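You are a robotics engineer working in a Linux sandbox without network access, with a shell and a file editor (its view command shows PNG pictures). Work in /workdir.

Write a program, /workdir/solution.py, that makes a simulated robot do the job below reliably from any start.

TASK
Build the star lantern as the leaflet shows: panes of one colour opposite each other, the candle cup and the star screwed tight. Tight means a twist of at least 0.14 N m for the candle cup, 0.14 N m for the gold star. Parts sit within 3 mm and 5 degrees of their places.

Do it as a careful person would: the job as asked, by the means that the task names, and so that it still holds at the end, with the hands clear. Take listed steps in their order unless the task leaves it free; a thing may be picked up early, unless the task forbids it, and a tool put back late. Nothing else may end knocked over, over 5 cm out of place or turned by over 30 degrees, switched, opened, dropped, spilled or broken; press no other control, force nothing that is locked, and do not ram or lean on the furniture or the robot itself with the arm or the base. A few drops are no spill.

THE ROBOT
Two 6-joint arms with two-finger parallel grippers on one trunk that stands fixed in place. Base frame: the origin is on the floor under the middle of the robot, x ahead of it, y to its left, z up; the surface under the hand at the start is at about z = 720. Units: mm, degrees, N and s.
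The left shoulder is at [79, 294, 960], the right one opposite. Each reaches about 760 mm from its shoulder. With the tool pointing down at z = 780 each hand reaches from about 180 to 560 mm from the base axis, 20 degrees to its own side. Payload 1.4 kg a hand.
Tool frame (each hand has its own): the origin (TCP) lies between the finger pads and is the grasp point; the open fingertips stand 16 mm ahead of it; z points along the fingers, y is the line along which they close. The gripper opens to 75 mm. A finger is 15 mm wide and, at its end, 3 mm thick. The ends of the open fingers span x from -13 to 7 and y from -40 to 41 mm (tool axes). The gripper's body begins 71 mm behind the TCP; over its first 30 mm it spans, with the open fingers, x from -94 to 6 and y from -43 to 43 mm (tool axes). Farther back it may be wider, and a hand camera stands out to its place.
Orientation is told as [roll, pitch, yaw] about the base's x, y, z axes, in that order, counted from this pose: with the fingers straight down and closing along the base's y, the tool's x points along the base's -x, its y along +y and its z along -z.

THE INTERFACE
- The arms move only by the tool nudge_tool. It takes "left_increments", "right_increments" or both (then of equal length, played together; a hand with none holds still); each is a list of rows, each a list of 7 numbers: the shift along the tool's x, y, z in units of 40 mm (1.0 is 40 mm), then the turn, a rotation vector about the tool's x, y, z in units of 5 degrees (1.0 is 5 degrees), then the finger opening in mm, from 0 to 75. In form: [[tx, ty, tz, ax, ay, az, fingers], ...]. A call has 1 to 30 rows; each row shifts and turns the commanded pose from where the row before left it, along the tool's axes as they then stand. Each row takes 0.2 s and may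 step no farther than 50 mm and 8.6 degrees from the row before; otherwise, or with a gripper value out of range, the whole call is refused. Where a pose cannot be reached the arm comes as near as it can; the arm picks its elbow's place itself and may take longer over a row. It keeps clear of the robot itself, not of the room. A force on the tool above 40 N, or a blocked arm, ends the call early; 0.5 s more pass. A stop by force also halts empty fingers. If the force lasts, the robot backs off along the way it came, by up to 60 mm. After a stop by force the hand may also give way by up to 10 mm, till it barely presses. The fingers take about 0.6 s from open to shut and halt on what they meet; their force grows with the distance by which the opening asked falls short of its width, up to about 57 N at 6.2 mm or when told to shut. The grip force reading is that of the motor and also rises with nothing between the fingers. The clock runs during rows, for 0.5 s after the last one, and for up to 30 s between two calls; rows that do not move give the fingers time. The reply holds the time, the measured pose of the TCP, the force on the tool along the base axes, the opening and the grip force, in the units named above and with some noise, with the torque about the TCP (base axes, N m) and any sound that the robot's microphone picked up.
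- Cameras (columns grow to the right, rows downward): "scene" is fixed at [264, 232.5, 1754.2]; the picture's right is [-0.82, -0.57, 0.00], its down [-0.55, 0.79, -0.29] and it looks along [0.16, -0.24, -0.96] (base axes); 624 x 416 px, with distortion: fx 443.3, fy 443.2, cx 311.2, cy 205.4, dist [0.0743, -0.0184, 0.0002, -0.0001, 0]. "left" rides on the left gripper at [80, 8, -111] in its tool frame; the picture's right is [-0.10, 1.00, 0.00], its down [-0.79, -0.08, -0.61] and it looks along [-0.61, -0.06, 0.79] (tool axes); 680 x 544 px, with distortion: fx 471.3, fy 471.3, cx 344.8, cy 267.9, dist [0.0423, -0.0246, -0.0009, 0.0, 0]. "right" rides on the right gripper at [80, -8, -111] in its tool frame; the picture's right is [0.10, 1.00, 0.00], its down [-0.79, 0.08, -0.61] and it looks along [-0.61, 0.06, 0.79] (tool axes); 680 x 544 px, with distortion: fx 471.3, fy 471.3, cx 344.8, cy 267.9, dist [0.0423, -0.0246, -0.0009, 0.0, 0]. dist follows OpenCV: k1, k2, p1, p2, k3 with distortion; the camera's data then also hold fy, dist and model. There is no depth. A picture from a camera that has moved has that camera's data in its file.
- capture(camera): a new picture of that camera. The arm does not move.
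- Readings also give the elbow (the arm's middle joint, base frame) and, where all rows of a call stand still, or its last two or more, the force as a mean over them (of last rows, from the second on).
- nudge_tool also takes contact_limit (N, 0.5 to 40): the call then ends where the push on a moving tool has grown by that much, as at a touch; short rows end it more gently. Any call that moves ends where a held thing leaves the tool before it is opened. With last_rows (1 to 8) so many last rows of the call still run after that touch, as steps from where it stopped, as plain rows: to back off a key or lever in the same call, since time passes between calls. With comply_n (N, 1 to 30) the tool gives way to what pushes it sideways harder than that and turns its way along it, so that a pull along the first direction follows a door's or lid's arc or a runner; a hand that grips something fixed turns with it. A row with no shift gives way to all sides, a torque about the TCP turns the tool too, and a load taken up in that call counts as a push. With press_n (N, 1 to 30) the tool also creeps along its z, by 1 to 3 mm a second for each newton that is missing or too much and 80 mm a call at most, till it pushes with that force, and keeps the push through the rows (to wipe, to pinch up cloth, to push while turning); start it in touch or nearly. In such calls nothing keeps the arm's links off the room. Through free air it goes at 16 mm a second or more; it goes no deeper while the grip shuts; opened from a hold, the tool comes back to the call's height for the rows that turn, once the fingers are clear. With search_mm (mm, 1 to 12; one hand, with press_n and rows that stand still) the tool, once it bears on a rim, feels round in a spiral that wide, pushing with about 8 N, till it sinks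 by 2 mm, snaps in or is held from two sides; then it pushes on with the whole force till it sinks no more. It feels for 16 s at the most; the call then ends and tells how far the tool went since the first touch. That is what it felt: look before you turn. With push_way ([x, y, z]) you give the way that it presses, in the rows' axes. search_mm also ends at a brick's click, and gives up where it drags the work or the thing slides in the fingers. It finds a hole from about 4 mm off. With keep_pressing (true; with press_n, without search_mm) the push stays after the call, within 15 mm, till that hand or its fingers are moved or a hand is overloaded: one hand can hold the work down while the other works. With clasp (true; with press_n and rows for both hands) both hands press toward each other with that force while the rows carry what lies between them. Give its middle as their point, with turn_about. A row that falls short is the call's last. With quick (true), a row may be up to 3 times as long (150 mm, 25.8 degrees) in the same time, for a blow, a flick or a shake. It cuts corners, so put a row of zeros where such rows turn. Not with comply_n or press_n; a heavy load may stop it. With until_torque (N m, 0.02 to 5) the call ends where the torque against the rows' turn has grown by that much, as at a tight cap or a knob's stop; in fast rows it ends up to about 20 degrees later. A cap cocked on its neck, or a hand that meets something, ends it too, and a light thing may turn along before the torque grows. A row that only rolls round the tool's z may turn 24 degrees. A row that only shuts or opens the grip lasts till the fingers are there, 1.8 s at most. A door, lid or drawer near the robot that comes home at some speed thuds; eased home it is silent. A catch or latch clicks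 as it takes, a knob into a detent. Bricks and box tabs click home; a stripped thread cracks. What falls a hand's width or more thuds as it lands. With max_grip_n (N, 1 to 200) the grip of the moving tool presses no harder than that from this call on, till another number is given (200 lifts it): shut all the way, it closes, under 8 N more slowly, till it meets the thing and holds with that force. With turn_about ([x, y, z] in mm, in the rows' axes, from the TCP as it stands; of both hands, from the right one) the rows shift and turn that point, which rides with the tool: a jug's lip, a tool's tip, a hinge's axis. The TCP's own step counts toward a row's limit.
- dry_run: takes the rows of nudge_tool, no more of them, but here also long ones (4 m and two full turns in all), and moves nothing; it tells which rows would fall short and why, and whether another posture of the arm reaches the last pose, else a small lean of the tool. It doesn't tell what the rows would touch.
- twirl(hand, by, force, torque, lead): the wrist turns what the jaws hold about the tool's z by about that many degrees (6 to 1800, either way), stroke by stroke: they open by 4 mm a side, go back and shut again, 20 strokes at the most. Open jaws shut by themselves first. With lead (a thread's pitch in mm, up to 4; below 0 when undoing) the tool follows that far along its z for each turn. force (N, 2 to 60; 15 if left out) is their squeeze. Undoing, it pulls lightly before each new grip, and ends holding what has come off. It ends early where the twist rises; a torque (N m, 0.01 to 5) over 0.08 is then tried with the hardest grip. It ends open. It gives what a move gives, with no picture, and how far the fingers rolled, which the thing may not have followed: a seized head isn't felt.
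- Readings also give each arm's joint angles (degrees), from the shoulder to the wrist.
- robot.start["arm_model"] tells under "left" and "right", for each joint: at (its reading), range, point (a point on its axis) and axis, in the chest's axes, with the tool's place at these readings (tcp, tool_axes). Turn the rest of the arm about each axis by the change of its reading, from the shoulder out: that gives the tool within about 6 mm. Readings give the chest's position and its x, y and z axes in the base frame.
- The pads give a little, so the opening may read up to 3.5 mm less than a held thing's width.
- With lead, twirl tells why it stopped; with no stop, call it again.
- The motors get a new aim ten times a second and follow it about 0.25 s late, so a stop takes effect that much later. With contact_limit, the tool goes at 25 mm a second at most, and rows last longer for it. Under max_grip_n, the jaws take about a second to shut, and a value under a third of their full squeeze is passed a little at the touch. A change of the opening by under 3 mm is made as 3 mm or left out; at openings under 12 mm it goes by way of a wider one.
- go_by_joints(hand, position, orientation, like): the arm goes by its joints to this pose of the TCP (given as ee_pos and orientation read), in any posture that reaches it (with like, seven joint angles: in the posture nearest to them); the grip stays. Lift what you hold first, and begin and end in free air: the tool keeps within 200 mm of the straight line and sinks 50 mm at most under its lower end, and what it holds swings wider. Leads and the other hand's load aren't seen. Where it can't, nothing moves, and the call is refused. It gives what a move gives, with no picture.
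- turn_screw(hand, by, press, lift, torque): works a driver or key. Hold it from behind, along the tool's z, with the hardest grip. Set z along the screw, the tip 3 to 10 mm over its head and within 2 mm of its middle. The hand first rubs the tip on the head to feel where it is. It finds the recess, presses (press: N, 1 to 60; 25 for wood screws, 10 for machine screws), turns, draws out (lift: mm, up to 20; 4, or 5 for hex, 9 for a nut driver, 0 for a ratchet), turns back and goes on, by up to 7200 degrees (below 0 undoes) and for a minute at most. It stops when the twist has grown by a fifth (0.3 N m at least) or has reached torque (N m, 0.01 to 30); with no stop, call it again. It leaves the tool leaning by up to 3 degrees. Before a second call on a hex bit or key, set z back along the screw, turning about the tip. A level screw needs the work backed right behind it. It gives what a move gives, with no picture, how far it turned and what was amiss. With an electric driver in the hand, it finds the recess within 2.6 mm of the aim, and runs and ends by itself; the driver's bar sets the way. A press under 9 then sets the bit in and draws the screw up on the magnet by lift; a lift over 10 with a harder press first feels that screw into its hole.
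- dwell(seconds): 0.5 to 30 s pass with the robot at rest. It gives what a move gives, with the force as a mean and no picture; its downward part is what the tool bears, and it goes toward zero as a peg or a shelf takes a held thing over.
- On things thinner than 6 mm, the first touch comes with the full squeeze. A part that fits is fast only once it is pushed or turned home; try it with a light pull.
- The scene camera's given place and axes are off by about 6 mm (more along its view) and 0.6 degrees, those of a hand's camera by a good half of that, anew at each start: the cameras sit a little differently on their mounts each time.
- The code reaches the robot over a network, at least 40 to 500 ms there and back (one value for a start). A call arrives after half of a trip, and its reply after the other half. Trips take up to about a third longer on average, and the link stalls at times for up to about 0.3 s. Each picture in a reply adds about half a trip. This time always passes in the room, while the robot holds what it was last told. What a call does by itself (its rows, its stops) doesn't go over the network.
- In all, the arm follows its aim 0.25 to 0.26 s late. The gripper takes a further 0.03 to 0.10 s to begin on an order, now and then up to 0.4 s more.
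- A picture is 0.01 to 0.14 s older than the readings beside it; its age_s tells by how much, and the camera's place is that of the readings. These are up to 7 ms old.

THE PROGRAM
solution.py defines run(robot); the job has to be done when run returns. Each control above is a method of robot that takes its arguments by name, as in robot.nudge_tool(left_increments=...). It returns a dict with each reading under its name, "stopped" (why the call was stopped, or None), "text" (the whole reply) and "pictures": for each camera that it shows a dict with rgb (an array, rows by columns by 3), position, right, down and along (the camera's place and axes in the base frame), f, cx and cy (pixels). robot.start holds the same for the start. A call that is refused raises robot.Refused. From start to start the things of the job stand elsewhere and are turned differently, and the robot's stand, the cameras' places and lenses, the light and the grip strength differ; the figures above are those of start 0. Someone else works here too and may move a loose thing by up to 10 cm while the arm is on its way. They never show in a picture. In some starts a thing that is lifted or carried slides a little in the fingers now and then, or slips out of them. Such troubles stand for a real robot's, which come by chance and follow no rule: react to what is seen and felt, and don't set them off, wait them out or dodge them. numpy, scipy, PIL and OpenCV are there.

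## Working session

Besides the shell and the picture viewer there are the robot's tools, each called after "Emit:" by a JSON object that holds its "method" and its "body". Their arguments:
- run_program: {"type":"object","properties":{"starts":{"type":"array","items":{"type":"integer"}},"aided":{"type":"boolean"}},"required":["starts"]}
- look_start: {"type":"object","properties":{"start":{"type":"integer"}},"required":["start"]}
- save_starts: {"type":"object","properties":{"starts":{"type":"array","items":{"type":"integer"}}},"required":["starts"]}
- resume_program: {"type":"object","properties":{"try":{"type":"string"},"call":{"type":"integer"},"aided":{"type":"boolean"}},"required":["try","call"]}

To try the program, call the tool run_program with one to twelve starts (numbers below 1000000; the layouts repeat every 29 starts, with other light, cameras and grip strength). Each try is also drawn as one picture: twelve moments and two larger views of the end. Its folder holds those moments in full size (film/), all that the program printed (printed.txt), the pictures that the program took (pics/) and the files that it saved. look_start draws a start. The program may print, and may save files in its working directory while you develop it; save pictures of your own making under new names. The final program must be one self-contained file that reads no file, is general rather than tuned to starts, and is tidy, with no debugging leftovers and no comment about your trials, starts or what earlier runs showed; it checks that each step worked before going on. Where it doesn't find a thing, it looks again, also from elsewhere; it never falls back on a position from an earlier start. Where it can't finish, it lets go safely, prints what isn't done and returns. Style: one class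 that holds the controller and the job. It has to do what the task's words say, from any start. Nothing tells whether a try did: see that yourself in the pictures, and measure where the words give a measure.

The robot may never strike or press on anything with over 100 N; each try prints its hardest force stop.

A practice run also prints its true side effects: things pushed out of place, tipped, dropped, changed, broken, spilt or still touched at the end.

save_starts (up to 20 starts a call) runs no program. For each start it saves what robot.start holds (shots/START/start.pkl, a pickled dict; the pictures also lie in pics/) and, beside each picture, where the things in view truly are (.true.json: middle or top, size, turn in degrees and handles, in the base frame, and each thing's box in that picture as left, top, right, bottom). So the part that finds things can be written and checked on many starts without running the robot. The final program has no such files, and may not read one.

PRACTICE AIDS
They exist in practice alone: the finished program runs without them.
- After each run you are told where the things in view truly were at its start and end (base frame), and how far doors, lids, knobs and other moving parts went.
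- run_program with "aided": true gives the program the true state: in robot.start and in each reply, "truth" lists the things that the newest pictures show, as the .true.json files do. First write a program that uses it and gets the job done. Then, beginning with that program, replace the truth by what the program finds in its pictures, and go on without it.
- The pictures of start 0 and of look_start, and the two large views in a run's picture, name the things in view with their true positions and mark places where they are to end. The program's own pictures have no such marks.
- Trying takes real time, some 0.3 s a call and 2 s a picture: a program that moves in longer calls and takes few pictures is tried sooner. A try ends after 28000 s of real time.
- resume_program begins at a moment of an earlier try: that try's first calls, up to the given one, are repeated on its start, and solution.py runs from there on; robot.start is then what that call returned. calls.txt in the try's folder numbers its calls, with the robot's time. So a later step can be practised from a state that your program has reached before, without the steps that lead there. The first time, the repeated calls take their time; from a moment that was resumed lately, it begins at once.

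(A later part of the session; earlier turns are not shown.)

```bash
cd /workdir; cat src/e_choose.py src/e_grip.py
```

```text
    # ---------------------------------------------------------------- choosing grips

    @staticmethod
    def poise(postures):
        """How far postures are from a stretched elbow or a folded wrist. Below a third the joints get unsteady."""
        return np.sin(np.radians(np.minimum(postures[..., 2] + 76.2, 90))) * np.tanh(2.3 * np.cos(np.radians(postures[..., 4])))

    def ease(self, arm, tools, width, rises, bodies, steady=0.2):
        """How well the arm can take some tool poses, come and go with open fingers, and rise with shut ones."""
        stages = [tools @ pose(-back * Z) for back in (20, STAND_OFF, 0)] + [lifted(tools, rise) for rise in rises]
        postures = self.reach(arm, np.array(stages))
        leeway, poise = self.leeway(postures).min(0), np.nan_to_num(self.poise(postures[2:-1]).min(0))
        room = np.where((leeway > 1) & (poise > steady), 8.0, 0)
        caution = [1 if body.shape.cloud is None else 0.5 for body in bodies for _ in body.shape.solids] + [1]
        for number, stage in enumerate(postures):
            fine = room > 1
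            if fine.any():
                gaps = self.gaps(arm, stage[fine], bodies, width + SPARE * (number < 3))
                room[fine] = np.minimum(room[fine], 1 + ((gaps - 1) * caution).min(1))
        merit = np.sqrt(room.clip(0) / 8) + 0.5 * np.sqrt(leeway.clip(0, 20) / 20) + 4 * poise.clip(0, 0.45) - 1.3
        return np.where(room > 1, merit, -np.inf)

    def rate_grips(self, arm, parts, places, rises, wanted=slice(None), turns=None, steady=0.2):
        """For each grip, how well it suits one of some parts in one or more places, and which alike turn it needs."""
        way, bodies = HANDLING[parts[0].kind], self.obstacles(arm, parts * (len(parts) == 1), partner=False)
        turns = way.turns if turns is None else turns
        turned = places[..., None, :, :] @ turns
        scores = np.full((*turned.shape[:-2], len(way.grips)), -np.inf)
        scores[..., wanted] = self.ease(arm, turned[..., None, :, :] @ way.grips[wanted], way.width, rises, bodies, steady)
        scores[turned[..., 2, 2] < -0.9] = -np.inf
        return scores.max(-2), turns[scores.argmax(-2)]

    @staticmethod
    def approaches(part):
        """The ways onto a seat, best first: where the part meets the lantern and where it is let go, in the seat's frame.

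        A pane that cannot be held all the way slides the rest. One that cannot be held upright is set in leaning.
        """
        mouth = pose(HANDLING[part.kind].entry * Z)
        ways = [(mouth, np.eye(4))]
        if part.kind == 'pane':
            ways += [(mouth, pose(height * Z)) for height in (8, 16, 24, 36, 50, 70, 100)]
            ways += [(mouth @ spun(lean, X),) * 2 for lean in (8, -8, 12, 16, -16, 20, 24, 28, 32, 36)]
        return ways

    def ways_to_fit(self, parts, seat, takes):
        """For each arm, how well each grip suits the seat, by the best approach that one of the takes allows."""
        part = parts[0]
        way, first, turns = HANDLING[part.kind], None, np.array(all_round(12)) if part.kind == 'star' else None
        for steady, (mouth, berth) in itertools.product((0.33, 0.2) if part.kind == 'pane' else [0.2], self.approaches(part)):
            depth = mouth[2, 3] - berth[2, 3]
            rises = [*np.arange(0, depth + 1, 40), depth + way.gap, depth + way.hover]
            fits = [self.rate_grips(arm, parts, seat @ berth, rises, turns=turns, steady=steady) for arm in self.arms]
            if any(np.isfinite(take.scores + fits[take.side][0]).any() for take in takes):
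                return mouth, berth, fits
            first = first or (any(np.isfinite(scores).any() for scores, _ in fits) and (mouth, berth, fits))
        if not first:
            raise Setback(f'the seat of the {part.kind} is out of reach')
        return first

    def ways_to_take(self, parts):
        """For each part and arm, how well each grip suits. A part that is in a hand has only the grip nearest to its own."""
        way, takes = HANDLING[parts[0].kind], []
        for side, arm in enumerate(self.arms):
            if arm.held:
                apart = inverse(way.turns[:, None] @ way.grips) - arm.grasp
                apart = np.linalg.norm(apart[..., :3, :3], axis=(2, 3)) + np.linalg.norm(apart[..., :3, 3], axis=2) / 100
                return [Record(side=side, part=arm.held, turns=way.turns[apart.argmin(0)],
                               scores=np.where(apart.min(0) == apart.min(), 2.0, -np.inf))]
        for side, part in itertools.product((0, 1), parts):
            scores, turns = self.rate_grips(self.arms[side], [part], part.pose, [way.lift])
            outer = np.linalg.norm((part.pose - self.base.pose)[:2, 3]) / 250 - 1 if part.kind == 'post' else 0
            takes.append(Record(side=side, part=part, scores=scores + outer, turns=turns))
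        return takes

    def pair_up(self, takes, puts):
        """The best grip that serves both for taking a part and for putting it somewhere."""
        totals = [take.scores + puts[take.side][0] + HANDLING[take.part.kind].merits for take in takes]
        totals = totals + self.unrest * self.random.normal(size=np.shape(totals))
        number, index = np.unravel_index(np.argmax(totals), np.shape(totals))
        take = takes[number]
        return Record(score=totals[number][index], arm=self.arms[take.side], part=take.part, taken=take.turns[index],
                      grip=HANDLING[take.part.kind].grips[index], turn=puts[take.side][1][index])

    def free_places(self, parts, count):
        """Random batches of poses on the board in which one of some parts may be set down well clear of other things."""
        bodies = [Record(shape=shape(solids=[solid for solid in body.shape.solids if solid[:, 2].max() > 0]), pose=body.pose)
                  for body in self.resting_things(parts * (len(parts) == 1))]
        stances = np.array(self.ways_to_rest(parts[0], self.board.pose[:3, 3], 15, safe=True))
        cloud, found = np.concatenate([*parts[0].shape.solids, parts[0].shape.cloud[::4]]), np.zeros((0, 4, 4))
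        for _ in range(3000):
            places = self.random.choice(stances, 40)
            places[:, :2, 3] += self.random.uniform((-205, -380), (100, 380), (40, 2))
            points = cloud @ places[:, :3, :3].transpose(0, 2, 1) + places[:, None, :3, 3]
            x, y, z = np.moveaxis(placed(inverse(self.board.pose), points), -1, 0)
            within = (((x > -209) & (x < 118) | (z > 8)) & (np.abs(y) < 412) & (x < 130)).all(1)
            points[..., 2] = self.board.pose[2, 3] + 4
            found = np.r_[found, places[within & (self.room(points, np.zeros(len(cloud)), bodies).min(1) > 14)]]
            while len(found) >= count:
                yield found[:count]
                found = found[count:]

    def free_sockets(self, parts):
        """The poses in which a post may be stuck into an empty socket of its rack."""
        sockets = [self.board.pose @ socket for socket in POST_RACK] * (parts[0].kind == 'post')
        return [socket @ turn for socket in sockets for turn in all_round(4) if not any(
            np.linalg.norm((post.pose - socket)[:2, 3]) < 20 for post in self.posts if post.pose is not None)]

    def detour(self, parts, takes, fits):
        """Plans to put a part somewhere where it can be gripped anew, in a way that suits its seat."""
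        way, best = HANDLING[parts[0].kind], (-np.inf, None)
        wanted = [np.isfinite([fits[side][0]] + [take.scores for take in takes if take.side == side]).any(0) for side in (0, 1)]

        def rated(places):
            return [self.rate_grips(arm, parts, places, [way.lift], mask) for arm, mask in zip(self.arms, wanted)]

        def better(places, cost):
            puts = rated(places)
            there = np.max([puts[take.side][0] + take.scores + way.merits for take in takes], (0, 2))
            onward = np.max([put[0] + fit[0] + way.merits for put, fit in zip(puts, fits)], (0, 2))
            scores = np.minimum(there, np.where(onward > -np.inf, onward, there - 9)) - cost
            return max(best, (scores.max(), places[scores.argmax()]), key=lambda entry: entry[0])

        if not any(np.isfinite(take.scores).any() for take in takes):
            raise Setback(f'no grip reaches the {parts[0].kind}')
        sockets, batch = self.free_sockets(parts), 6000 // (len(way.turns) * np.sum(wanted)) + 1
        best = better(np.array(sockets), 1) if sockets else best
        for count, places in enumerate(itertools.islice(self.free_places(parts, batch), 80 * bool(way.stances))):
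            best = better(places, 0)
            if best[0] > 3.1 - count / 40:
                break
        if best[0] == -np.inf:
            raise Setback(f'there is no place to grip the {parts[0].kind} anew')
        plan = self.pair_up(takes, rated(best[1]))
        plan.score, plan.place = best[0], best[1] @ plan.turn
        return plan

    def plan(self, parts, seat):
        """Chooses a part, an arm and a grip: for the seat or, failing that, for a place where it can be gripped anew."""
        takes = self.ways_to_take(parts)
        mouth, berth, fits = self.ways_to_fit(parts, seat, takes)
        plan = self.pair_up(takes, fits)
        plan.mouth, plan.berth, plan.place = mouth @ plan.turn, berth @ plan.turn, None
        return plan if plan.score > -np.inf else self.detour(parts, takes, fits)

    def plan_ahead(self, part):
        """Plans to move a part now if it will be hard to get at beside the finished lantern. Gives None otherwise."""
        takes, present = self.ways_to_take([part]), self.things
        future = [Record(shape=SHAPES[kind], pose=self.base.pose @ spun(90 * turn) @ SEATS[kind])
                  for kind, count in (('post', 4), ('pane', 4), ('frame', 1), ('roof', 1)) for turn in range(count)]
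        try:
            self.things = [self.board, self.base, *future]
            later = self.ways_to_take([part])
            fits = self.ways_to_fit([part], self.base.pose @ SEATS[part.kind], later)[2]
            if self.pair_up(later, fits).score > 2.4:
                return None
            self.things = present + future
            return self.detour([part], takes, fits)
        except Setback:
            return None
        finally:
            self.things = present

    # ---------------------------------------------------------------- taking hold

    def measure(self, views, part, loose=()):
        """Finds a part near its guessed pose in each view by itself, then fits it to all of them at once."""
        free, matches, best = [part, *loose], [], (0, part.pose)
        marks = free + [body for body in self.resting_things(free) if body.firm]
        shift, turn = np.sqrt([part.spread.diagonal()[:3].max(), part.spread.diagonal()[3:5].max()])
        for view in views:
            part.pose = part.guess
            distance = np.linalg.norm(view.pose[:3, 3] - placed(part.pose, part.shape.middle * Z))
            radius = 4 + 2.5 * min(shift + turn, 14) * view.focal[0] / distance
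            found = self.match(view, [part], part, self.draws(part, 10), radius, self.known([part])) > 0.5
            best = max(best, (part.score * min(part.marks, 100), part.pose), key=lambda entry: entry[0])
            matches += [self.matched(view, body, own, 1) for body, own in zip(marks, self.outlines(view, marks, self.known(marks)))
                        if len(own[0]) and (found if body is part else view.fair)]
        part.pose = best[1]
        for width in (12, 4):
            self.solve(matches, [*views, *free], width)
        self.fit(views, marks, [*views, *free], self.known(marks), (2, 1.4, 1, 0.8))

    def confirm(self, view, part):
        """Fits a part at rest anew, close to where it was or else a little farther off. Tells whether it is there."""
        before, upright = part.pose, part.pose[2, 2] > 0.9
        doubt = {'post': spread(0.5, (0.5, 0.5, 1.5)), 'pane': spread((1.5, 1, 0.4), (1, 0.4, 1)), 'star': spread(2.5, 3.5)}
        doubt = doubt.get(part.kind if upright or part.kind == 'star' else None, spread((3, 3, 0.4), (0.3, 0.3, 3)))
        for wider in (1, 9):
            part.guess, part.spread = before, wider * doubt
            self.measure([view], part)
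            part.firm = part.score > 0.55 and part.marks > 25
            if part.firm:
                return True
        part.pose = before
        return False

    def aim(self, arm, tool, point, slack, tries=10):
        """Brings the tool to a nearby pose, with a point that rides on it within some slack."""
        goal = self.reach(arm, tool)
        if np.isnan(goal).any():
            raise Setback('out of reach')
        self.anchor(arm)
        if (np.abs(goal - arm.joints) > 1.2).any():
            self.slide(arm, tool)
        return self.trim(arm, goal, point, slack, tries)

    def open_wide(self, arm):
        """Opens an empty hand fully if there is room, which clears its camera's view."""
        if not arm.held and arm.opening < 75 and self.clearance(arm, arm.joints[None], self.obstacles(arm), 75)[0] > 4:
            self.fingers(arm, 75)

    def come_up(self, arm, tool, width):
        """Takes the open hand to where it stands off from a grip."""
        goal = self.reach(arm, tool @ pose(-STAND_OFF * Z))
        if np.isfinite(goal).all() and self.clearance(arm, goal[None], self.obstacles(arm, partner=False), arm.opening)[0] < 10:
            self.fingers(arm, width + SPARE)
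        self.travel(arm, goal)
        self.open_wide(arm)

    def take(self, arm, part, grip):
        """Grips a part, after a look at it from close by, and lifts it."""
        way, expected = HANDLING[part.kind], part.pose
        self.come_up(arm, part.pose @ grip, way.width)
        view = self.look(arm, [part])
        shown = len(self.outlines(view, [part], self.known([part]))[0][0]) > 40
        if shown and not self.confirm(view, part):
            raise Setback(f'the {part.kind} is not where it was')
        if np.abs(difference(part.pose @ grip, expected @ grip)).max() > 9:
            raise Setback(f'the {part.kind} has shifted')
        tool = self.tool(arm) @ arm.mount @ inverse(view.pose) @ part.pose @ grip
        self.fingers(arm, way.width + SPARE)
        self.slide(arm, lifted(tool, 1.5))
        self.aim(arm, tool, tool[:3, 3], np.diag([0.5, 0.8, 0.6, 0.6, 0.5, 0.6]) @ self.in_axes(tool))
        off = difference(np.eye(4), inverse(self.tool(arm)) @ tool)
        if np.abs(off).max() < 5:
            self.fingers(arm, 0, 60)
        part.origin = part.pose
        arm.held, arm.grasp = part, inverse(grip @ moved(np.eye(4), off * (1, 0, 1, 0, 1, 0)))
        if not -4.5 < arm.width - way.width < 3:
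            self.let_go(arm)
            part.firm = False
            raise Setback(f'the grip on the {part.kind} has missed')
        arm.grasp_doubt, arm.stop = spread((1.5, 0.5, 1.5), (0.7, 2, 0.7)), None
        self.slide(arm, lifted(self.tool(arm), way.lift))
        self.see_grasp(arm)

    def check_hold(self, arm):
        """Raises a setback if the hand has lost its part."""
        part, stop, arm.stop = arm.held, arm.stop, None
        if part and (arm.width < HANDLING[part.kind].width - 6 or 'held thing left' in str(stop)):
            arm.held, part.pose, part.firm = None, part.origin, False
            self.fingers(arm, HANDLING[part.kind].width + SPARE)
            raise Setback(f'the {part.kind} has slipped out of the hand')

    def set_down(self, arm, place):
        """Sets the held part down on the board, or sticks it into its rack."""
        part, way = arm.held, HANDLING[arm.held.kind]
        if part.kind == 'post' and place[2, 2] > 0.9:
            self.claim(arm, place[None])
            self.enter(arm, lifted(place, way.entry), None)
        else:
            self.travel(arm, self.reach(arm, lifted(place, way.lift) @ inverse(arm.grasp)))
            self.look(arm)
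            self.see_grasp(arm)
            tool = lifted(place, 5) @ inverse(arm.grasp)
            self.slide(arm, lifted(tool, 1))
            self.aim(arm, tool, tool[:3, 3], np.diag([0.2, 0.2, 0.4, 0.7, 0.7, 0.3]))
        self.slide(arm, lifted(place, -3) @ inverse(arm.grasp), 0.25)
        self.let_go(arm)
        part.pose, arm.soon = place, []
        self.confirm(self.look(arm, [part]), part)

    @staticmethod
    def in_axes(frame):
        return np.kron(np.eye(2), frame[:3, :3].T)

    def see_grasp(self, arm):
        """Finds how the held part sits between the fingers, in the hand's own picture."""
        view, part = self.snap(arm.name), arm.held
        view.pose = self.tool(arm) @ arm.mount
        self.screen(arm, view)
        part.guess, part.spread = part.pose, self.held_spread(arm, 0)
        self.match(view, [part], part, self.draws(part, 12), 20, keep=4)
        if part.score > 0.45 and part.marks > 20:
            arm.grasp = inverse(self.tool(arm)) @ part.pose
        self.carry_along(arm)
        return view

    def held_spread(self, arm, share=1.0):
        """How doubtful the held part's pose is: by its seat in the fingers, and by the arm's errors."""
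        tool, foot = self.tool(arm), arm.held.pose[:3, 3]
        lever = np.eye(6)
        lever[:3, 3:] = np.radians(np.cross(np.eye(3), foot - tool[:3, 3])).T
        lever = lever @ self.in_axes(tool).T
        return lever @ arm.grasp_doubt @ lever.T + share * self.tool_doubt(arm, foot)

    def let_go(self, arm):
        """Opens the fingers and draws them away from the part."""
        part, arm.held, arm.bias = arm.held, None, np.zeros(6)
        self.relax(arm)
        self.fingers(arm, HANDLING[part.kind].width + SPARE)
        self.play(arm, [arm.aimed] * 2)
        self.slide(arm, self.tool(arm) @ pose(-STAND_OFF * Z))
        self.open_wide(arm)
```

```bash
cd /workdir; cat src/f_fit.py src/f_screw.py src/f_steps.py src/z_run.py
```

```text
    # ---------------------------------------------------------------- fitting a part

    def seat_now(self, seat, supports):
        """A seat of the base's frame, shifted and turned by as much as the parts that bear it stand off their own.

        With None for its supports, the seat is a fixed one in the robot's frame.
        """
        seat = seat if supports is None else self.base.pose @ seat
        if not supports:
            return seat
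        due = [square(5, seat[2, 3], *(self.base.pose @ body.seat)[:2, 3]) for body in supports]
        real = np.concatenate([placed(body.pose @ inverse(self.base.pose @ body.seat), top) for body, top in zip(supports, due)])
        due = np.concatenate(due)
        old, new = (points - points.mean(0) for points in (due, real))
        turn = np.degrees(np.arctan2(np.cross(old, new)[:, 2].sum(), (old * new).sum()))
        return pose(real.mean(0)) @ spun(turn) @ pose(-due.mean(0)) @ seat

    def loosen(self, supports):
        """Allows for the play of the base in its brackets, and of some parts on their seats."""
        supports = supports or []
        self.base.guess, self.base.spread = self.base.pose, spread((0.6, 0.6, 0.03), (0.03, 0.03, 0.5))
        for body in supports:
            body.guess = self.base.pose @ body.seat
            body.spread = spread(0.3, (0.5, 0.5, 1)) if body.kind == 'post' else spread((0.8, 0.8, 0.3), (0.2, 0.2, 0.8))
        return [self.base, *supports]

    def observe(self, arm, supports, before=None):
        """Measures the held part, and what it is to be fitted to, with both hands' cameras.

        With before, an earlier measurement (pose on the tool as read, doubt) is taken in. Gives the other hand's view.
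        """
        part, views = arm.held, [self.look(self.other(arm)), self.look(arm)]
        part.guess, part.spread = part.pose, self.held_spread(arm)
        if before:
            part.guess, part.spread = self.forward(arm, arm.joints) @ before[0], 3 * before[1] + spread(0.25, 0.1)
        expected = part.pose
        self.measure(views, part, self.loosen(supports))
        if part.score < 0.5:
            part.guess, part.spread = expected, 16 * self.held_spread(arm)
            self.measure(views, part, self.loosen(supports))
        if part.score < 0.45 or part.marks < 25:
            part.pose = expected
            raise Setback(f'the {part.kind} is not seen in the hand')
        if sum(body.hits - 0.25 * body.marks for body in self.loosen(supports)) < -15:
            raise Setback('the lantern is not as it was')
        arm.grasp = inverse(self.tool(arm)) @ part.pose
        return views[0]

    def line_up(self, arm, mouth, enough):
        """Holds the part above where it meets the lantern, so that the shoulder alone will swing it in.

        A pane has to pass between the posts' tenons on the way. Tells whether the part was there already.
        """
        part = arm.held
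        goal = self.reach(arm, mouth @ inverse(arm.grasp))
        if np.isnan(goal).any():
            raise Setback(f'the seat of the {part.kind} is out of reach with this grip')
        swing = self.jacobian(arm, goal, mouth[:3, 3])[:, 1]
        above = self.tool(arm, goal + HANDLING[part.kind].gap / swing[2] * np.eye(6)[1])
        if part.kind == 'pane':
            above = moved(above, -10 * (swing[:3] @ mouth[:3, 0]) / swing[2] * mouth[:3, 0])
        along_swing = np.eye(6)
        along_swing[:2, 2] = -swing[:2] / swing[2]
        weights = self.tolerance(part) @ along_swing
        if np.linalg.norm(weights @ difference(above @ arm.grasp, part.pose)) < enough:
            return True
        self.aim(arm, above, (above @ arm.grasp)[:3, 3], weights, 8)
        return False

    def bring(self, arm, mouth, supports):
        """Carries the held part over where it meets the lantern and lines it up, as seen from two sides.

        Gives its last measurement, or None if it could not be lined up.
        """
        part, before, views = arm.held, None, []
        self.travel(arm, self.reach(arm, lifted(self.seat_now(mouth, supports), HANDLING[part.kind].hover) @ inverse(arm.grasp)))
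        view = self.look(arm)
        part.guess, part.spread = part.pose, self.held_spread(arm)
        self.measure([view], part, self.loosen(supports))
        part.pose, part.spread = part.guess, 3 * part.doubt
        for last in (False, True):
            self.watch(self.other(arm), part.pose[:3, 3] + 10 * Z, [part], avoid=views)
            for attempt in range(7):
                view = self.observe(arm, supports, before)
                last = last or self.vagueness(part) < 0.5
                ready = self.line_up(arm, self.seat_now(mouth, supports), (1.4 if last else 3) + 0.3 * attempt)
                if ready:
                    break
            before, views, part.spread = (inverse(self.forward(arm, arm.joints)) @ part.pose, part.doubt), [view], 3 * part.doubt
            if last:
                return before if ready else None

    def wiggles(self, arm, size):
        """Turns of single joints, to and fro, that shift the held part's foot sideways by about some millimetres."""
        part, band, turns = arm.held, self.band(arm, arm.joints), []
        effects = self.jacobian(arm, arm.joints, part.pose[:3, 3]) * np.array([1, 1, 1, 0.3, 0.3, 1.5])[:, None]
        across = unit(np.cross(Z, part.pose[:3, 0]))
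        for direction in [across] if part.kind == 'pane' else [across, part.pose[:3, 0]]:
            gains = np.abs(direction @ effects[:3])
            joint = (gains / (np.linalg.norm(effects, axis=0) + 0.3) * (1, 0, 0, 1, 1, 1)).argmax()
            turn = (band[joint] + min(size / gains[joint], 2.5)) * np.eye(6)[joint]
            turns += [share * turn for share in (0.6, 0.8, 1, 1, -0.5, -0.7, -0.85, -1, -1, 0.6, 0)]
        return turns

    def swing_in(self, arm, level, sink):
        """Lowers the held part with the shoulder alone, wiggling it if it is held up. Tells whether it has sunk that far."""
        part, shoulder = arm.held, np.eye(6)[1]
        rate = -self.jacobian(arm, arm.joints, part.pose[:3, 3])[2, 1]
        start, band = self.resting(arm, arm.joints), self.band(arm, arm.joints)[1]
        turn, depth = 0.8 * band, part.pose[2, 3] - level
        for beyond, size in ((6, 0), (10, 2.5), (14, 4.5)):
            turns = np.linspace(turn, band + (depth + beyond) / rate, 3 if size else 4 + int(depth / 3))
            aims = [start + turn * shoulder for turn in turns]
            self.play(arm, aims + ([aims[-1] + wiggle for wiggle in self.wiggles(arm, size)] if size else []))
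            self.check_hold(arm)
            turn = turns[-1]
            if part.pose[2, 3] < level - sink:
                return True
        return False

    def press(self, arm, force, point, steps=4):
        """Leans the joints' aims so that a point on the tool bears on what it touches with a force."""
        lean, band = self.lean(arm, arm.joints, force, point), self.band(arm, arm.joints)
        goal = self.resting(arm, arm.joints) + lean + np.clip(lean, -band, band)
        return self.play(arm, np.linspace(arm.aimed, goal, steps + 1)[1:])

    def enter(self, arm, mouth, supports):
        """Gets the held part's foot into its hole or grooves, or over its pegs.

        A part that goes in deep tells by the readings; with a leaning pane or a thread it takes a look.
        """
        part, leans = arm.held, mouth[2, 2] < 0.999
        shallow = leans or part.kind in THREADED
        for _ in range(6):
            before = self.bring(arm, mouth, supports)
            if before:
                if self.swing_in(arm, self.seat_now(mouth, supports)[2, 3], 3 if leans else 4.5 if shallow else 6) and not shallow:
                    return
                try:
                    self.observe(arm, supports, (before[0], before[1] + spread(0.8, 0.4)))
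                    off = (part.pose - self.seat_now(mouth, supports))[:3, 3]
                    if off[2] < -(0.9 if leans else 2.2) and np.abs(off[:2]).max() < (8 if leans and off[2] < -3 else 3):
                        return
                except Setback:
                    pass
                self.relax(arm)
            self.slide(arm, lifted(self.tool(arm), HANDLING[part.kind].hover + self.seat_now(mouth, supports)[2, 3] - part.pose[2, 3]))
        raise Setback(f'the {part.kind} does not go in')

    def tip_up(self, arm):
        """Opens the fingers round a pane that leans in the mouths of its grooves, and eases it upright with one of them."""
        pane, tool, arm.held, arm.bias = arm.held, lifted(self.tool(arm), -3), None, np.zeros(6)
        self.relax(arm)
        foot, outward = pane.pose[:3, 3], -unit(pane.pose[:3, 2] * (1, 1, 0))
        lean, side = np.arccos(pane.pose[2, 2]), -np.sign(tool[:3, 1] @ outward)
        wrist = (tool @ inverse(FLANGE))[:3, 3]
        tools = np.array([pose(wrist) @ spun(yaw) @ pose(-wrist) @ tool for yaw in np.arange(-40, 40, 0.25)])
        for opening, share in ((14, 0.9), (22, 0.7), (32, 0.45), (44, 0.2), (44, 0)):
            tips = (tools @ np.array([(x, side * opening / 2, 14, 1) for x in (8.5, -3)]).T)[:, :3].transpose(0, 2, 1) - foot
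            misses = np.abs((tips @ outward + tips[..., 2] * np.tan(share * lean)).max(1) + 1.5)
            arm.opening = opening
            self.slide(arm, tools[misses.argmin()], 0.3)
        self.play(arm, [arm.aimed] * 3)
        self.slide(arm, lifted(self.tool(arm), 20))

    def claim(self, arm, places):
        """Keeps the other arm out of the room that this one needs to take its part to some places and let go."""
        tools = places @ inverse(arm.grasp)
        soon = self.reach(arm, np.r_[tools, tools @ pose(-STAND_OFF * Z)])
        arm.soon = soon[self.leeway(soon) > 0]

    def fit_in(self, arm, seat, plan, supports):
        """Puts the held part on its seat and lets go."""
        part = arm.held
        self.claim(arm, self.base.pose @ seat @ np.array([plan.mouth, plan.berth]))
        self.enter(arm, seat @ plan.mouth, supports)
        if plan.berth[2, 2] < 0.999:
            self.tip_up(arm)
        else:
            self.slide(arm, self.seat_now(seat @ plan.berth, supports) @ inverse(arm.grasp))
            if plan.berth[2, 3] == 0:
                self.press(arm, -4 * Z, part.pose[:3, 3])
            self.let_go(arm)
        arm.soon = []
        self.check_seat(part, seat @ plan.turn, supports)

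    def sits(self, part, seat, supports, arms):
        """Whether a part is seen in its place, within the play of its seat."""
        part.pose = part.guess = lifted(self.seat_now(seat, supports), 4 * (part.kind in THREADED and part.seat is None))
        part.spread = spread((1, 1, 2), (0.7, 0.7, 15 if part.kind == 'star' else 3))
        self.measure([self.look(arm, [part]) for arm in arms], part, self.loosen(supports))
        off = np.abs(difference(part.pose, part.guess))
        return part.score > 0.45 and part.marks > 20 and off[:3].max() < 2.5 and off[3:5 + (part.kind == 'post')].max() < 4

    def check_seat(self, part, seat, supports):
        """Looks whether a part that has been let go sits in its place. If so, it belongs to the lantern from now on."""
        part.shape = SHAPES.get('seated ' + part.kind, part.shape)
        for arm in [None, *self.arms]:
            if arm:
                part.pose, part.spread = part.guess, spread(2, 2)
                self.watch(arm, placed(part.pose, 1.5 * part.shape.middle * Z), [part], (215, 270, 330))
            if self.sits(part, seat, supports, [arm] if arm else self.arms):
                part.seat, part.carrier, part.firm = seat, self.base, True
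                self.base.riders.append(part)
                return
        part.shape, part.firm = SHAPES[part.kind], False
        raise Setback(f'the {part.kind} is not on its seat')

    # ---------------------------------------------------------------- screwing

    def way_to_turn(self, part):
        """The arm, the grip and the headings that give the longest stroke round a part."""
        yaws, ways = np.arange(180, -180, -10), []
        for arm, (number, (height, tilt)) in itertools.product(self.arms, enumerate(THREADED[part.kind].grips)):
            tools = np.array([held_at(part.pose[:3, 3] + height * Z, yaw, tilt) for yaw in yaws])
            scores = self.ease(arm, tools, HANDLING[part.kind].width, [-4], self.obstacles(arm, [part], partner=False))
            for count in range(3, 12):
                runs = sliding_window_view(scores, count).min(1)
                ways.append((runs.max() + 0.25 * count - 0.1 * number, arm, held_at(height * Z, 0, tilt),
                             yaws[runs.argmax()], yaws[runs.argmax() + count - 1]))
        score, *way = max(ways, key=lambda entry: entry[0])
        if score == -np.inf:
            raise Setback(f'no arm can turn the {part.kind}')
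        return way

    def gap_under(self, part, supports):
        """Measures how far a threaded part still stands above its seat."""
        views = [self.look(arm, [part]) for arm in self.arms]
        part.guess, part.spread = part.pose, spread((0.6, 0.6, 1), (0.5, 0.5, 25 if part.kind == 'star' else 0.1))
        self.measure(views, part, self.loosen(supports))
        if part.score < 0.4:
            raise Setback(f'the {part.kind} is not seen on its stud')
        return part.pose[2, 3] - self.seat_now(part.seat, supports)[2, 3]

    def arc(self, arm, part, grip, start, end):
        """The joint path on which a grip goes round a part from one heading to another."""
        postures = self.reach(arm, np.array([pose(part.pose[:3, 3]) @ spun(yaw) @ grip for yaw in np.linspace(start, end, 24)]))
        return np.r_[[arm.joints], postures[1:][np.isfinite(postures[1:]).all(1)]]

    def stroke(self, arm, part, grip, headings, limits):
        """Grips a part and turns it from heading to heading, until the twist twice passes its limit. Gives the twists."""
        tool, twists = pose(part.pose[:3, 3]) @ spun(headings[0]) @ grip, []
        self.aim(arm, tool, tool[:3, 3], np.diag([0.5, 0.7, 0.5, 0.5, 0.5, 0.5]) @ self.in_axes(tool), 5)
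        self.fingers(arm, 0, TURNING_SQUEEZE)
        heading, over = headings[0], 0
        for goal, limit in zip(headings[1:], limits):
            goal = heading - 4 if over else goal
            self.follow(arm, self.arc(arm, part, grip, heading, goal), 0.7, False,
                        (-THREADED[part.kind].push * Z, part.pose[:3, 3]))
            heading = goal
            twists.append(self.reply[arm.name + '_wrist_torque'][2])
            self.note('chunk', heading, twists[-1], limit, difference(self.tool(arm), pose(part.pose[:3, 3]) @ spun(goal) @ grip), self.reply[arm.name + '_wrist_force'])
            over = over + 1 if twists[-1] > limit else 0
            if over == 2:
                break
        self.relax(arm)
        self.fingers(arm, HANDLING[part.kind].width + SPARE)
        self.play(arm, [arm.aimed] * 2)
        part.pose = part.pose @ spun(heading - headings[0])
        self.follow(arm, self.arc(arm, part, grip, heading, headings[0]), learn=False)
        return np.array(twists), over == 2

    def screw(self, part, supports):
        """Turns a part down its thread. Near the end it goes in short steps, until it resists with well over the twist asked.

        The first stroke tells what the arm's own friction adds to the twist that is read.
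        """
        arm, grip, first, last = self.way_to_turn(part)
        width, steps = HANDLING[part.kind].width, np.linspace(first, last, (first - last) // 13 + 2)
        arm.soon = self.arc(arm, part, grip, first, last)[1::7]
        self.come_up(arm, pose(part.pose[:3, 3]) @ spun(first) @ grip, width)
        self.watch(self.other(arm), part.pose[:3, 3], [part])
        gap = self.gap_under(part, supports)
        self.fingers(arm, width + SPARE)
        limits = self.stroke(arm, part, grip, steps, np.inf + steps)[0] + TIGHT
        for number, turned in enumerate(range(first - last, 2500, first - last)):
            gap = self.gap_under(part, supports) if gap < 2.4 or number % 3 == 0 else gap - 1.25 * (first - last) / 360
            self.note('gap', turned, gap)
            near = gap < 1.4 or turned + first - last > 1000
            if self.stroke(arm, part, grip, steps if near else (first, last), limits if near else [np.inf])[1] and gap < 1.2:
                self.slide(arm, self.tool(arm) @ pose(-STAND_OFF * Z))
                arm.soon = []
                return
        raise Setback(f'the {part.kind} does not get tight')

    def note(self, *words):
        pass

    # ---------------------------------------------------------------- the job

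    def make_sure(self, parts):
        """Gives the part that is in a hand, or else those of some parts that are still spare, each of them found."""
        spare = [arm.held for arm in self.arms if arm.held] or [part for part in parts if part.seat is None]
        for part in spare:
            if part.pose is None or not (part.firm or self.inspect(part)):
                self.locate(part)
        return spare

    def fetch(self, plan):
        """Gets the part of a plan into the hand, and sets it down again if the plan is a detour."""
        arm, part = plan.arm, plan.part
        part.pose = part.pose @ plan.taken
        if arm.held:
            arm.grasp = arm.grasp @ plan.taken
        else:
            self.take(arm, part, plan.grip)
        if plan.place is not None:
            self.set_down(arm, plan.place)

    def install(self, parts, seat, supports=()):
        """Puts one of some parts on a seat, by way of the board if it has to be gripped anew."""
        for _ in range(4):
            plan = self.plan(self.make_sure(parts), self.base.pose @ seat)
            self.fetch(plan)
            if plan.place is None:
                return self.fit_in(plan.arm, seat, plan, supports)
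        raise Setback(f'no grip on the {parts[0].kind} suits its seat')

    def lay_ready(self, part):
        plan = self.plan_ahead(self.make_sure([part])[0])
        if plan:
            self.fetch(plan)
        for arm in self.arms:
            if arm.held:
                self.set_down(arm, part.origin)

    def put_pane(self, colour, turn):
        seat = spun(turn) @ SEATS['pane']
        posts = [post for post in self.posts if np.linalg.norm((post.seat - seat)[:2, 3]) < 60]
        self.install([pane for pane in self.panes if pane.colour == colour], seat, posts)

    def steps(self):
        """The steps of the leaflet, each with its name."""
        posts = (('far right', 0), ('far left', 90), ('near right', -90), ('near left', 180))
        panes = (('far', 'red', -90), ('near', 'red', 90), ('left', 'green', 0), ('right', 'green', 180))
        return [
            ('finding the parts', self.survey),
            ('the candle cup', lambda: self.install([self.cup], SEATS['cup'])),
            ('screwing the cup tight', lambda: self.screw(self.cup, [])),
            ('the candle', lambda: self.install([self.candle], SEATS['candle'])),
            ('laying the gold star ready', lambda: self.lay_ready(self.star)),
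            *[(f'the {name} post', lambda turn=turn: self.install(self.posts, spun(turn) @ SEATS['post']))
              for name, turn in posts],
            *[(f'the {name} {colour} pane', partial(self.put_pane, colour, turn)) for name, colour, turn in panes],
            ('the top frame', lambda: self.install([self.frame], SEATS['frame'], self.posts)),
            ('the roof', lambda: self.install([self.roof], SEATS['roof'], [self.frame])),
            ('the gold star', lambda: self.install([self.star], SEATS['star'], [self.roof])),
            ('screwing the star tight', lambda: self.screw(self.star, [self.roof])),
        ]

    def attempt(self, action):
        """Runs an action. Tells whether it went without a setback."""
        try:
            action()
            return True
        except (Setback, self.robot.Refused) as setback:
            self.report(f'Setback: {setback}')
            return False
        finally:
            for arm in self.arms:
                arm.soon = []

    @staticmethod
    def report(words):
        print(words)

    def go_home(self):
        """Takes both arms out of the way, the one that is farther from the lantern first."""
        for arm in sorted(self.arms, key=lambda arm: -np.linalg.norm((self.tool(arm) - self.base.pose)[:2, 3])):
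            if np.abs(arm.joints - arm.home).max() > 3:
                self.travel(arm, arm.home)

    def persist(self, step):
        """Repeats a step after each setback, with choices that vary more and more. Tells whether it got done."""
        for number in range(8):
            self.unrest = 0.15 * number
            if self.attempt(step):
                self.attempt(self.go_home)
                return True
        return False

    def give_up(self, undone):
        """Puts back what the hands hold, takes them away and says what is left to do."""
        for arm in self.arms:
            if arm.held and not self.attempt(lambda: self.set_down(arm, arm.held.origin)) and arm.held:
                self.attempt(lambda: self.let_go(arm))
        if self.board:
            self.attempt(self.go_home)
        self.report('Not done: ' + ', '.join(undone) + '.')

    def build(self):
        steps = self.steps()
        for number, (_, step) in enumerate(steps):
            if not self.persist(step):
                return self.give_up([name for name, _ in steps[number:]])
        self.report('The lantern is built.')


def run(robot):
    LanternBuilder(robot).build()
```

```bash
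cd /workdir; cat dev/devrun.py; cat dev/st.py dev/build.sh dev/lg.sh dev/seg.sh; cat t/full.py; ls runs | tail -20; df -h . | tail -1
```

```text
exec(open('/workdir/dev/dv.py').read())
KIND={'short candle':'candle','grooved post':'post','red pane':'pane','green pane':'pane','top frame':'frame','tin roof':'roof','candle cup':'cup','gold star':'star','lantern base':'base'}
class Counted:
    def __init__(s,robot,n=0): s.r=robot;s.n=n;s.start=robot.start;s.Refused=robot.Refused;s.truth={};s.log=None
    def __getattr__(s,k):
        f=getattr(s.r,k)
        def g(**kw):
            try: r=f(**kw)
            except s.Refused as e:
                if s.log: s.log('REFUSED',k,str(e)[:300])
                raise
            s.n+=1
            if isinstance(r,dict):
                if r.get('stopped') and s.log: s.log('STOP',k,r['stopped'])
                if 'truth' in r: s.last_truth=r['truth']
                t=r.get('text','')
                if s.log and r.get('sound'): s.log('SOUND',r.get('sound'))
            return r
        return g
class Dev(LanternBuilder):
    loud=1
    def log(s,*a):
        if s.loud:
          with open('log.txt','a') as f: print(f'[{s.robot.n} {s.reply.get("time",0):.0f}s]',*[np.round(x,2) if isinstance(x,(float,np.floating,np.ndarray)) else x for x in a],file=f)
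    def say(s,*a):
        s.log(*a);print(*[np.round(x,2) if isinstance(x,(float,np.floating,np.ndarray)) else x for x in a])
    def follow(s,arm,path,*a,**k):
        r=super().follow(arm,path,*a,**k);d=arm.joints-np.array(path)[-1]
        if r and (np.abs(d)>2).any(): s.log('SHORT',arm.name,d,'goal',np.array(path)[-1],s.reply['text'].split('\n')[0][:250])
        return r
    def play(s,arm,aims,**k):
        if s.reply.get('time',0)>getattr(s,'limit',1e9): raise TimeoutError('time limit')
        a0,q0,n=arm.aimed,arm.joints,s.robot.n;r=super().play(arm,aims,**k)
        if not getattr(s,'offline',0):
            with open('plays.pkl','ab') as f: pickle.dump(dict(n=n,arm=arm.name,a0=a0,q0=q0,aims=np.array(aims),q1=arm.joints,raw=s.reply[arm.name+'_joint angles'],ok=r,held=arm.held and arm.held.kind,tag=getattr(s,'tag',None),F=s.reply[arm.name+'_wrist_force'],T=s.reply[arm.name+'_wrist_torque'],w=arm.width,t=s.reply['time'],text=s.reply['text'].split('\ntime')[0][:300] if not s.reply['text'].startswith('time') else '',rest=s.resting(arm,q0)-q0,kick=arm.kick.copy()),f)
        return r
    def note(s,*a): s.log('NOTE',*a)
    def report(s,w): s.log('REPORT',w);print(s.robot.n,w)
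    def plan(s,parts,seat):
        t=time.process_time();P=super().plan(parts,seat);z=P.grip[:3,2]
        s.log('PLAN',P.part.kind,P.arm.name,P.score,'grip',P.grip[:3,3],'tilt %.0f'%np.degrees(np.arccos(-z[2])),'via' if P.place is not None else 'berth h%.0f lean%.0f'%(P.berth[2,3],np.degrees(np.arccos(P.berth[2,2]))),'cpu %.0f'%(time.process_time()-t));return P
    def plan_ahead(s,part):
        t=time.process_time();P=super().plan_ahead(part);s.log('AHEAD',P and (P.arm.name,round(P.score,1),(P.place-s.base.pose)[:2,3].round()),'cpu %.0f'%(time.process_time()-t));return P
    def find(s,view,part,near=None):
        r=super().find(view,part,near);s.log('  find',part.kind,view.name,r,getattr(part,'merit',0),'true',s.true(part));return r
    def line_up(s,arm,mouth,enough):
        d=difference(arm.held.pose,mouth);r=super().line_up(arm,mouth,enough);s.mouth=mouth;s.log('  line',r,d);return r
    def swing_in(s,arm,level,sink):
        n=s.robot.n;r=super().swing_in(arm,level,sink);s.off(arm,s.mouth,f'SWUNG{s.robot.n-n} {r}');return r
    def observe(s,arm,supports,before=None):
        v=super().observe(arm,supports,before)
        if getattr(s,'mouth',None) is not None: s.log('   obs',difference(arm.held.pose,s.mouth),'base',difference(s.base.pose,s.board.pose)[[0,1,5]],*[difference(b.pose,s.base.pose@b.seat)[3:] for b in supports or []])
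        return v
    def slide(s,arm,goal,*a,**k):
        r=super().slide(arm,goal,*a,**k)
        if getattr(s,'film',0):
            s.log('  slid',difference(s.tool(arm),goal),'F',np.array(s.reply[arm.name+'_wrist_force']),'w',arm.width);s.look(s.other(arm))
        return r
    def tip_up(s,arm):
        s.film=0
        try: super().tip_up(arm)
        finally: s.film=0
    def let_go(s,arm):
        if getattr(s,'mouth',None) is not None: s.off(arm,s.mouth,'LETGO')
        s.mouth=None;super().let_go(arm)
    def check_seat(s,part,seat,supports):
        try: super().check_seat(part,seat,supports)
        finally: s.log('SEAT',part.kind,part.score,None if part.pose is None else difference(part.pose,s.base.pose@seat))
    def take(s,arm,part,grip):
        super().take(arm,part,grip);s.log('TOOK',part.kind,arm.width,s.reply[arm.name+'_grip_force'])
        if getattr(s,'weigh',0) and part.kind in ('frame','roof','pane'):
            s.slide(arm,lifted(s.tool(arm),25));s.anchor(arm);q=arm.joints;a=s.resting(arm,q);b=s.band(arm,q)*(0,0,0,1,0,0);e=[]
            for w in (1,-1):
                s.play(arm,[*np.linspace(arm.aimed,a+w*2.2*b,8)[1:],a+w*2.2*b]);e.append((arm.aimed-a-(arm.joints-q))[3])
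            s.relax(arm);per=s.lean(arm,q,Z,placed(part.pose,part.shape.middle*Z))[3];s.log('WEIGH',part.kind,HANDLING[part.kind].weight+np.mean(e)/per,'per',per,'half',(e[0]-e[1])/2,b[3])
    def job(s,start=0,stop=99,skip=()):
        for k,(name,step) in enumerate(s.steps(),-1):
            if start<=k<stop and k not in skip:
                if k>=0: s.check(f'step{k}')
                s.log('STEP',k,name,'cpu %.0f'%time.process_time(),'MB',__import__('resource').getrusage(0).ru_maxrss//1024)
                try:
                    if not s.persist(step): s.say('FAILED',k,name);return
                except Exception as e:
                    import traceback;s.log('CRASH',traceback.format_exc()[-1200:]);s.say('CRASH',k,repr(e)[:80]);return
        s.check(f'step{min(stop,k+1)}');s.say('done',s.robot.n,'calls',s.reply['time'],'s cpu %.0f'%time.process_time())
    def keep(s,view,bodies=None):
        os.makedirs('v',exist_ok=True)
        bodies=s.known() if bodies is None else bodies
        pts=[s.project(view,placed(b.pose,m[0])) for b,m in zip(bodies,s.outlines(view,bodies,[],3))]
        pickle.dump((view.shot,view.name,np.concatenate(pts).astype(np.float32),s.project(view,np.array(getattr(s,'focus',None) if getattr(s,'focus',None) is not None else s.base.pose[:3,3]))),open(f'v/{view.n:04d}.pkl','wb'))
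    def snap(s,name):
        s.check(f'{s.robot.n:04d}',True);v=super().snap(name);v.n=s.robot.n;v.shot=s.robot.shots=vars(s.robot).get('shots',-1)+1;return v
    def look(s,arm,unsure=()):
        t=time.process_time();p=s.tool(arm)@arm.mount;v=super().look(arm,unsure)
        s.log('look',arm.name,'sure' if v.sure else 'fair' if v.fair else 'UNSURE',v.score,v.marks,'chg',difference(v.pose,p),'cpu %.1f'%(time.process_time()-t));s.keep(v);return v
    def measure(s,views,b,loose=()):
        p=b.guess;super().measure(views,b,loose);s.focus=placed(b.pose,b.shape.middle*Z)
        s.log('  measure',b.kind,b.score,b.marks,'chg',difference(b.pose,p),'vague',s.vagueness(b),'true',s.true(b))
        for v in views: s.keep(v)
    def see_grasp(s,arm):
        p=arm.grasp;v=super().see_grasp(arm);b=arm.held;s.focus=s.tool(arm)[:3,3];s.log('  grasp',b.score,b.marks,'chg',difference(arm.grasp,p),'w',arm.width);s.keep(v,[b]);return v
    def trim(s,arm,goal,point,weights,tries=10):
        n=s.robot.n;j=s.jacobian(arm,goal,point);m=j@(goal-arm.joints);s.tag='trim';r=super().trim(arm,goal,point,weights,tries);s.tag=None
        s.log('  trim',r,s.robot.n-n,m,'->',j@(goal-arm.joints));return r
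    def off(s,arm,seat,tag=''):
        s.log('  off',tag,difference(arm.held.pose,seat),'F',np.array(s.reply[arm.name+'_wrist_force']),'aim-q',arm.aimed-s.resting(arm,arm.joints),'w',arm.width)
    def true(s,part):
        """truth of the nearest thing of that kind in the newest picture: centre relative to the base, tilt, yaw"""
        th=getattr(s.robot,'last_truth',None) if 'last_truth' in vars(s.robot) else None
        if not th or part.pose is None: return None
        if isinstance(th,dict): th=th.get('things',th)
        c=[t for t in th if KIND.get(t['name'])==part.kind]
        if not c or getattr(s,'B',None) is None: return None
        mine=pose(s.B)@inverse(s.board.pose)@part.pose
        t=min(c,key=lambda t:np.linalg.norm(np.array(t['centre'])-mine[:3,3]-part.shape.middle*mine[:3,2]))
        return str(np.round(np.array(t['centre'])-placed(mine,(0,0,t['size'][2]/2)),1))+f" t{t.get('tilt')} y{t.get('yaw')}"
    def check(s,name,quiet=False):
        if getattr(s,'offline',0): return
        os.makedirs('ck',exist_ok=True)
        st={k:v for k,v in vars(s).items() if k!='robot'};st['reply']={k:v for k,v in s.reply.items() if k!='pictures'};st['n']=s.robot.n;st['shots']=vars(s.robot).get('shots',-1)+1
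        class P(pickle.Pickler):
            def persistent_id(p,o):
                for k,v in SHAPES.items():
                    if o is v: return k
        with open(f'ck/{name}.pkl','wb') as f: P(f).dump(st)
        if not quiet: s.log('CHECKPOINT',name,s.robot.n)
def restore(robot,path):
    class U(pickle.Unpickler):
        def persistent_load(p,k): return SHAPES[k]
    st=U(open(path,'rb')).load();L=Dev.__new__(Dev);L.robot=Counted(robot,st.pop('n'));vars(L).update(st);L.unrest=0;[vars(a).setdefault(k,v) for a in L.arms for k,v in dict(adrift=False,bias=np.zeros(6),motors=a.joints).items()];[vars(a).update(wear=np.ones(6),kick=np.tile([1.4,1.15,1.15,1.1,1.2,1.15],(2,1))) for a in L.arms if not hasattr(a,'wear')];L.robot.log=L.log;return L
def begin(robot):
    L=Dev(Counted(robot));L.robot.log=L.log
    p=[t['centre'] for t in robot.start.get('truth',[]) if t['name']=='grooved post']
    if p: p=min(p,key=lambda c:c[1]);L.B=np.array([p[0]+130,p[1]-200,729])
    return L
def pics_of(run):
    import glob
    return [f for f in sorted(glob.glob(run+'/pics/*.png'),key=lambda f:int(os.path.basename(f).split('_')[0])) if not os.path.basename(f).startswith('000_')]
def replay(run,n):
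    """the state just before the capture that is call n, with a robot that hands out the run's pictures from there on"""
    import json
    files=pics_of(run)
    def capture(camera):
        f=files[L.shots];L.shots+=1;d=json.load(open(f[:-3]+'json'));assert camera in f,(camera,f)
        return {'pictures':{camera:{**d,'rgb':cv2.imread(f)[...,::-1]}}}
    L=restore(Record(start=None,Refused=KeyError,capture=capture),f'{run}/ck/{n-1:04d}.pkl');L.offline=1
    L.log=lambda *a:print(*[np.round(x,2) if isinstance(x,(float,np.floating,np.ndarray)) else x for x in a]);L.keep=lambda *a,**k:0
    return L

def plays(run):
    out=[]
    with open(run+'/plays.pkl','rb') as f:
        while True:
            try: out.append(pickle.load(f))
            except EOFError: return out
import sys,glob,re;sys.path.insert(0,'/workdir/dev')
from lib import *
np.set_printoptions(precision=1,suppress=True,linewidth=200,floatmode='fixed')
def state(run,n):
    run=glob.glob(f'/workdir/runs/{run}*')[0];f=max(x for x in glob.glob(run+'/ck/[0-9]*.pkl') if int(x[-8:-4])<=n) if isinstance(n,int) else f'{run}/ck/{n}.pkl'
    L=restore(Record(start=None,Refused=KeyError),f);L.offline=1;L.log=lambda *a:print(*a);return L
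def near(L,arm,q=None,opening=None):
    bodies=L.obstacles(arm);g=L.gaps(arm,np.array([arm.joints if q is None else q]),bodies,opening,L.load_of(arm))[0]
    names=[getattr(b,'kind','arm/env') for b in bodies for _ in b.shape.solids]+['trunk']
    return [(names[i],round(g[i],1)) for i in np.argsort(g)[:4]]
#!/bin/bash
# usage: build.sh script.py  (dev build)   |  build.sh final
cd /workdir/src
F="a_head.py a_const.py a_parts.py b0_init.py b_kin.py b_arm.py b_plan.py c_vision.py c_look.py $(ls d_*.py e_*.py f_*.py 2>/dev/null)"
if [ "$1" = final ]; then cat $F z_run.py > ../solution.py; else cat $F ../dev/devrun.py ../$1 > ../solution.py; fi
cat $F ../dev/devrun.py > ../dev/lib.py
python -m py_compile ../solution.py && wc -l ../solution.py
#!/bin/bash
# lg.sh RUN [pattern] : short log
grep -E "${2:-STEP|PLAN|REPORT|SEAT|STOP|SOUND|FAILED|UNSURE|CRASH|done}" /workdir/runs/$1/log.txt | sed -E 's/ +/ /g; s/\[ /[/g; s/ \]/]/g' | cut -c1-${3:-170}
#!/bin/bash
# seg.sh RUN from to [pattern] [width]
awk -F'[][ ]' -v a=$2 -v b=$3 '$2>=a && $2<=b' /workdir/runs/$1/log.txt | grep -E "${4:-.}" | grep -vE "look \w+ (sure|fair)|CHECKP" | sed -E 's/ +/ /g; s/\[ /[/g; s/ \]/]/g; s/ [0-9]+s\]/]/' | cut -c1-${5:-170}
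def run(robot):
    L=begin(robot);L.limit=4000;L.job(-1)
031_start11
031_start14
031_start26
031_start3
031_start4
031_start5
031_start6
031_start9
032_start29
032_start30
032_start31
032_start32
032_start33
032_start38
032_start39
032_start40
032_start50
032_start54
032_start55
032_start57
/dev/vda        252G  5.8G   76G   8% /
```

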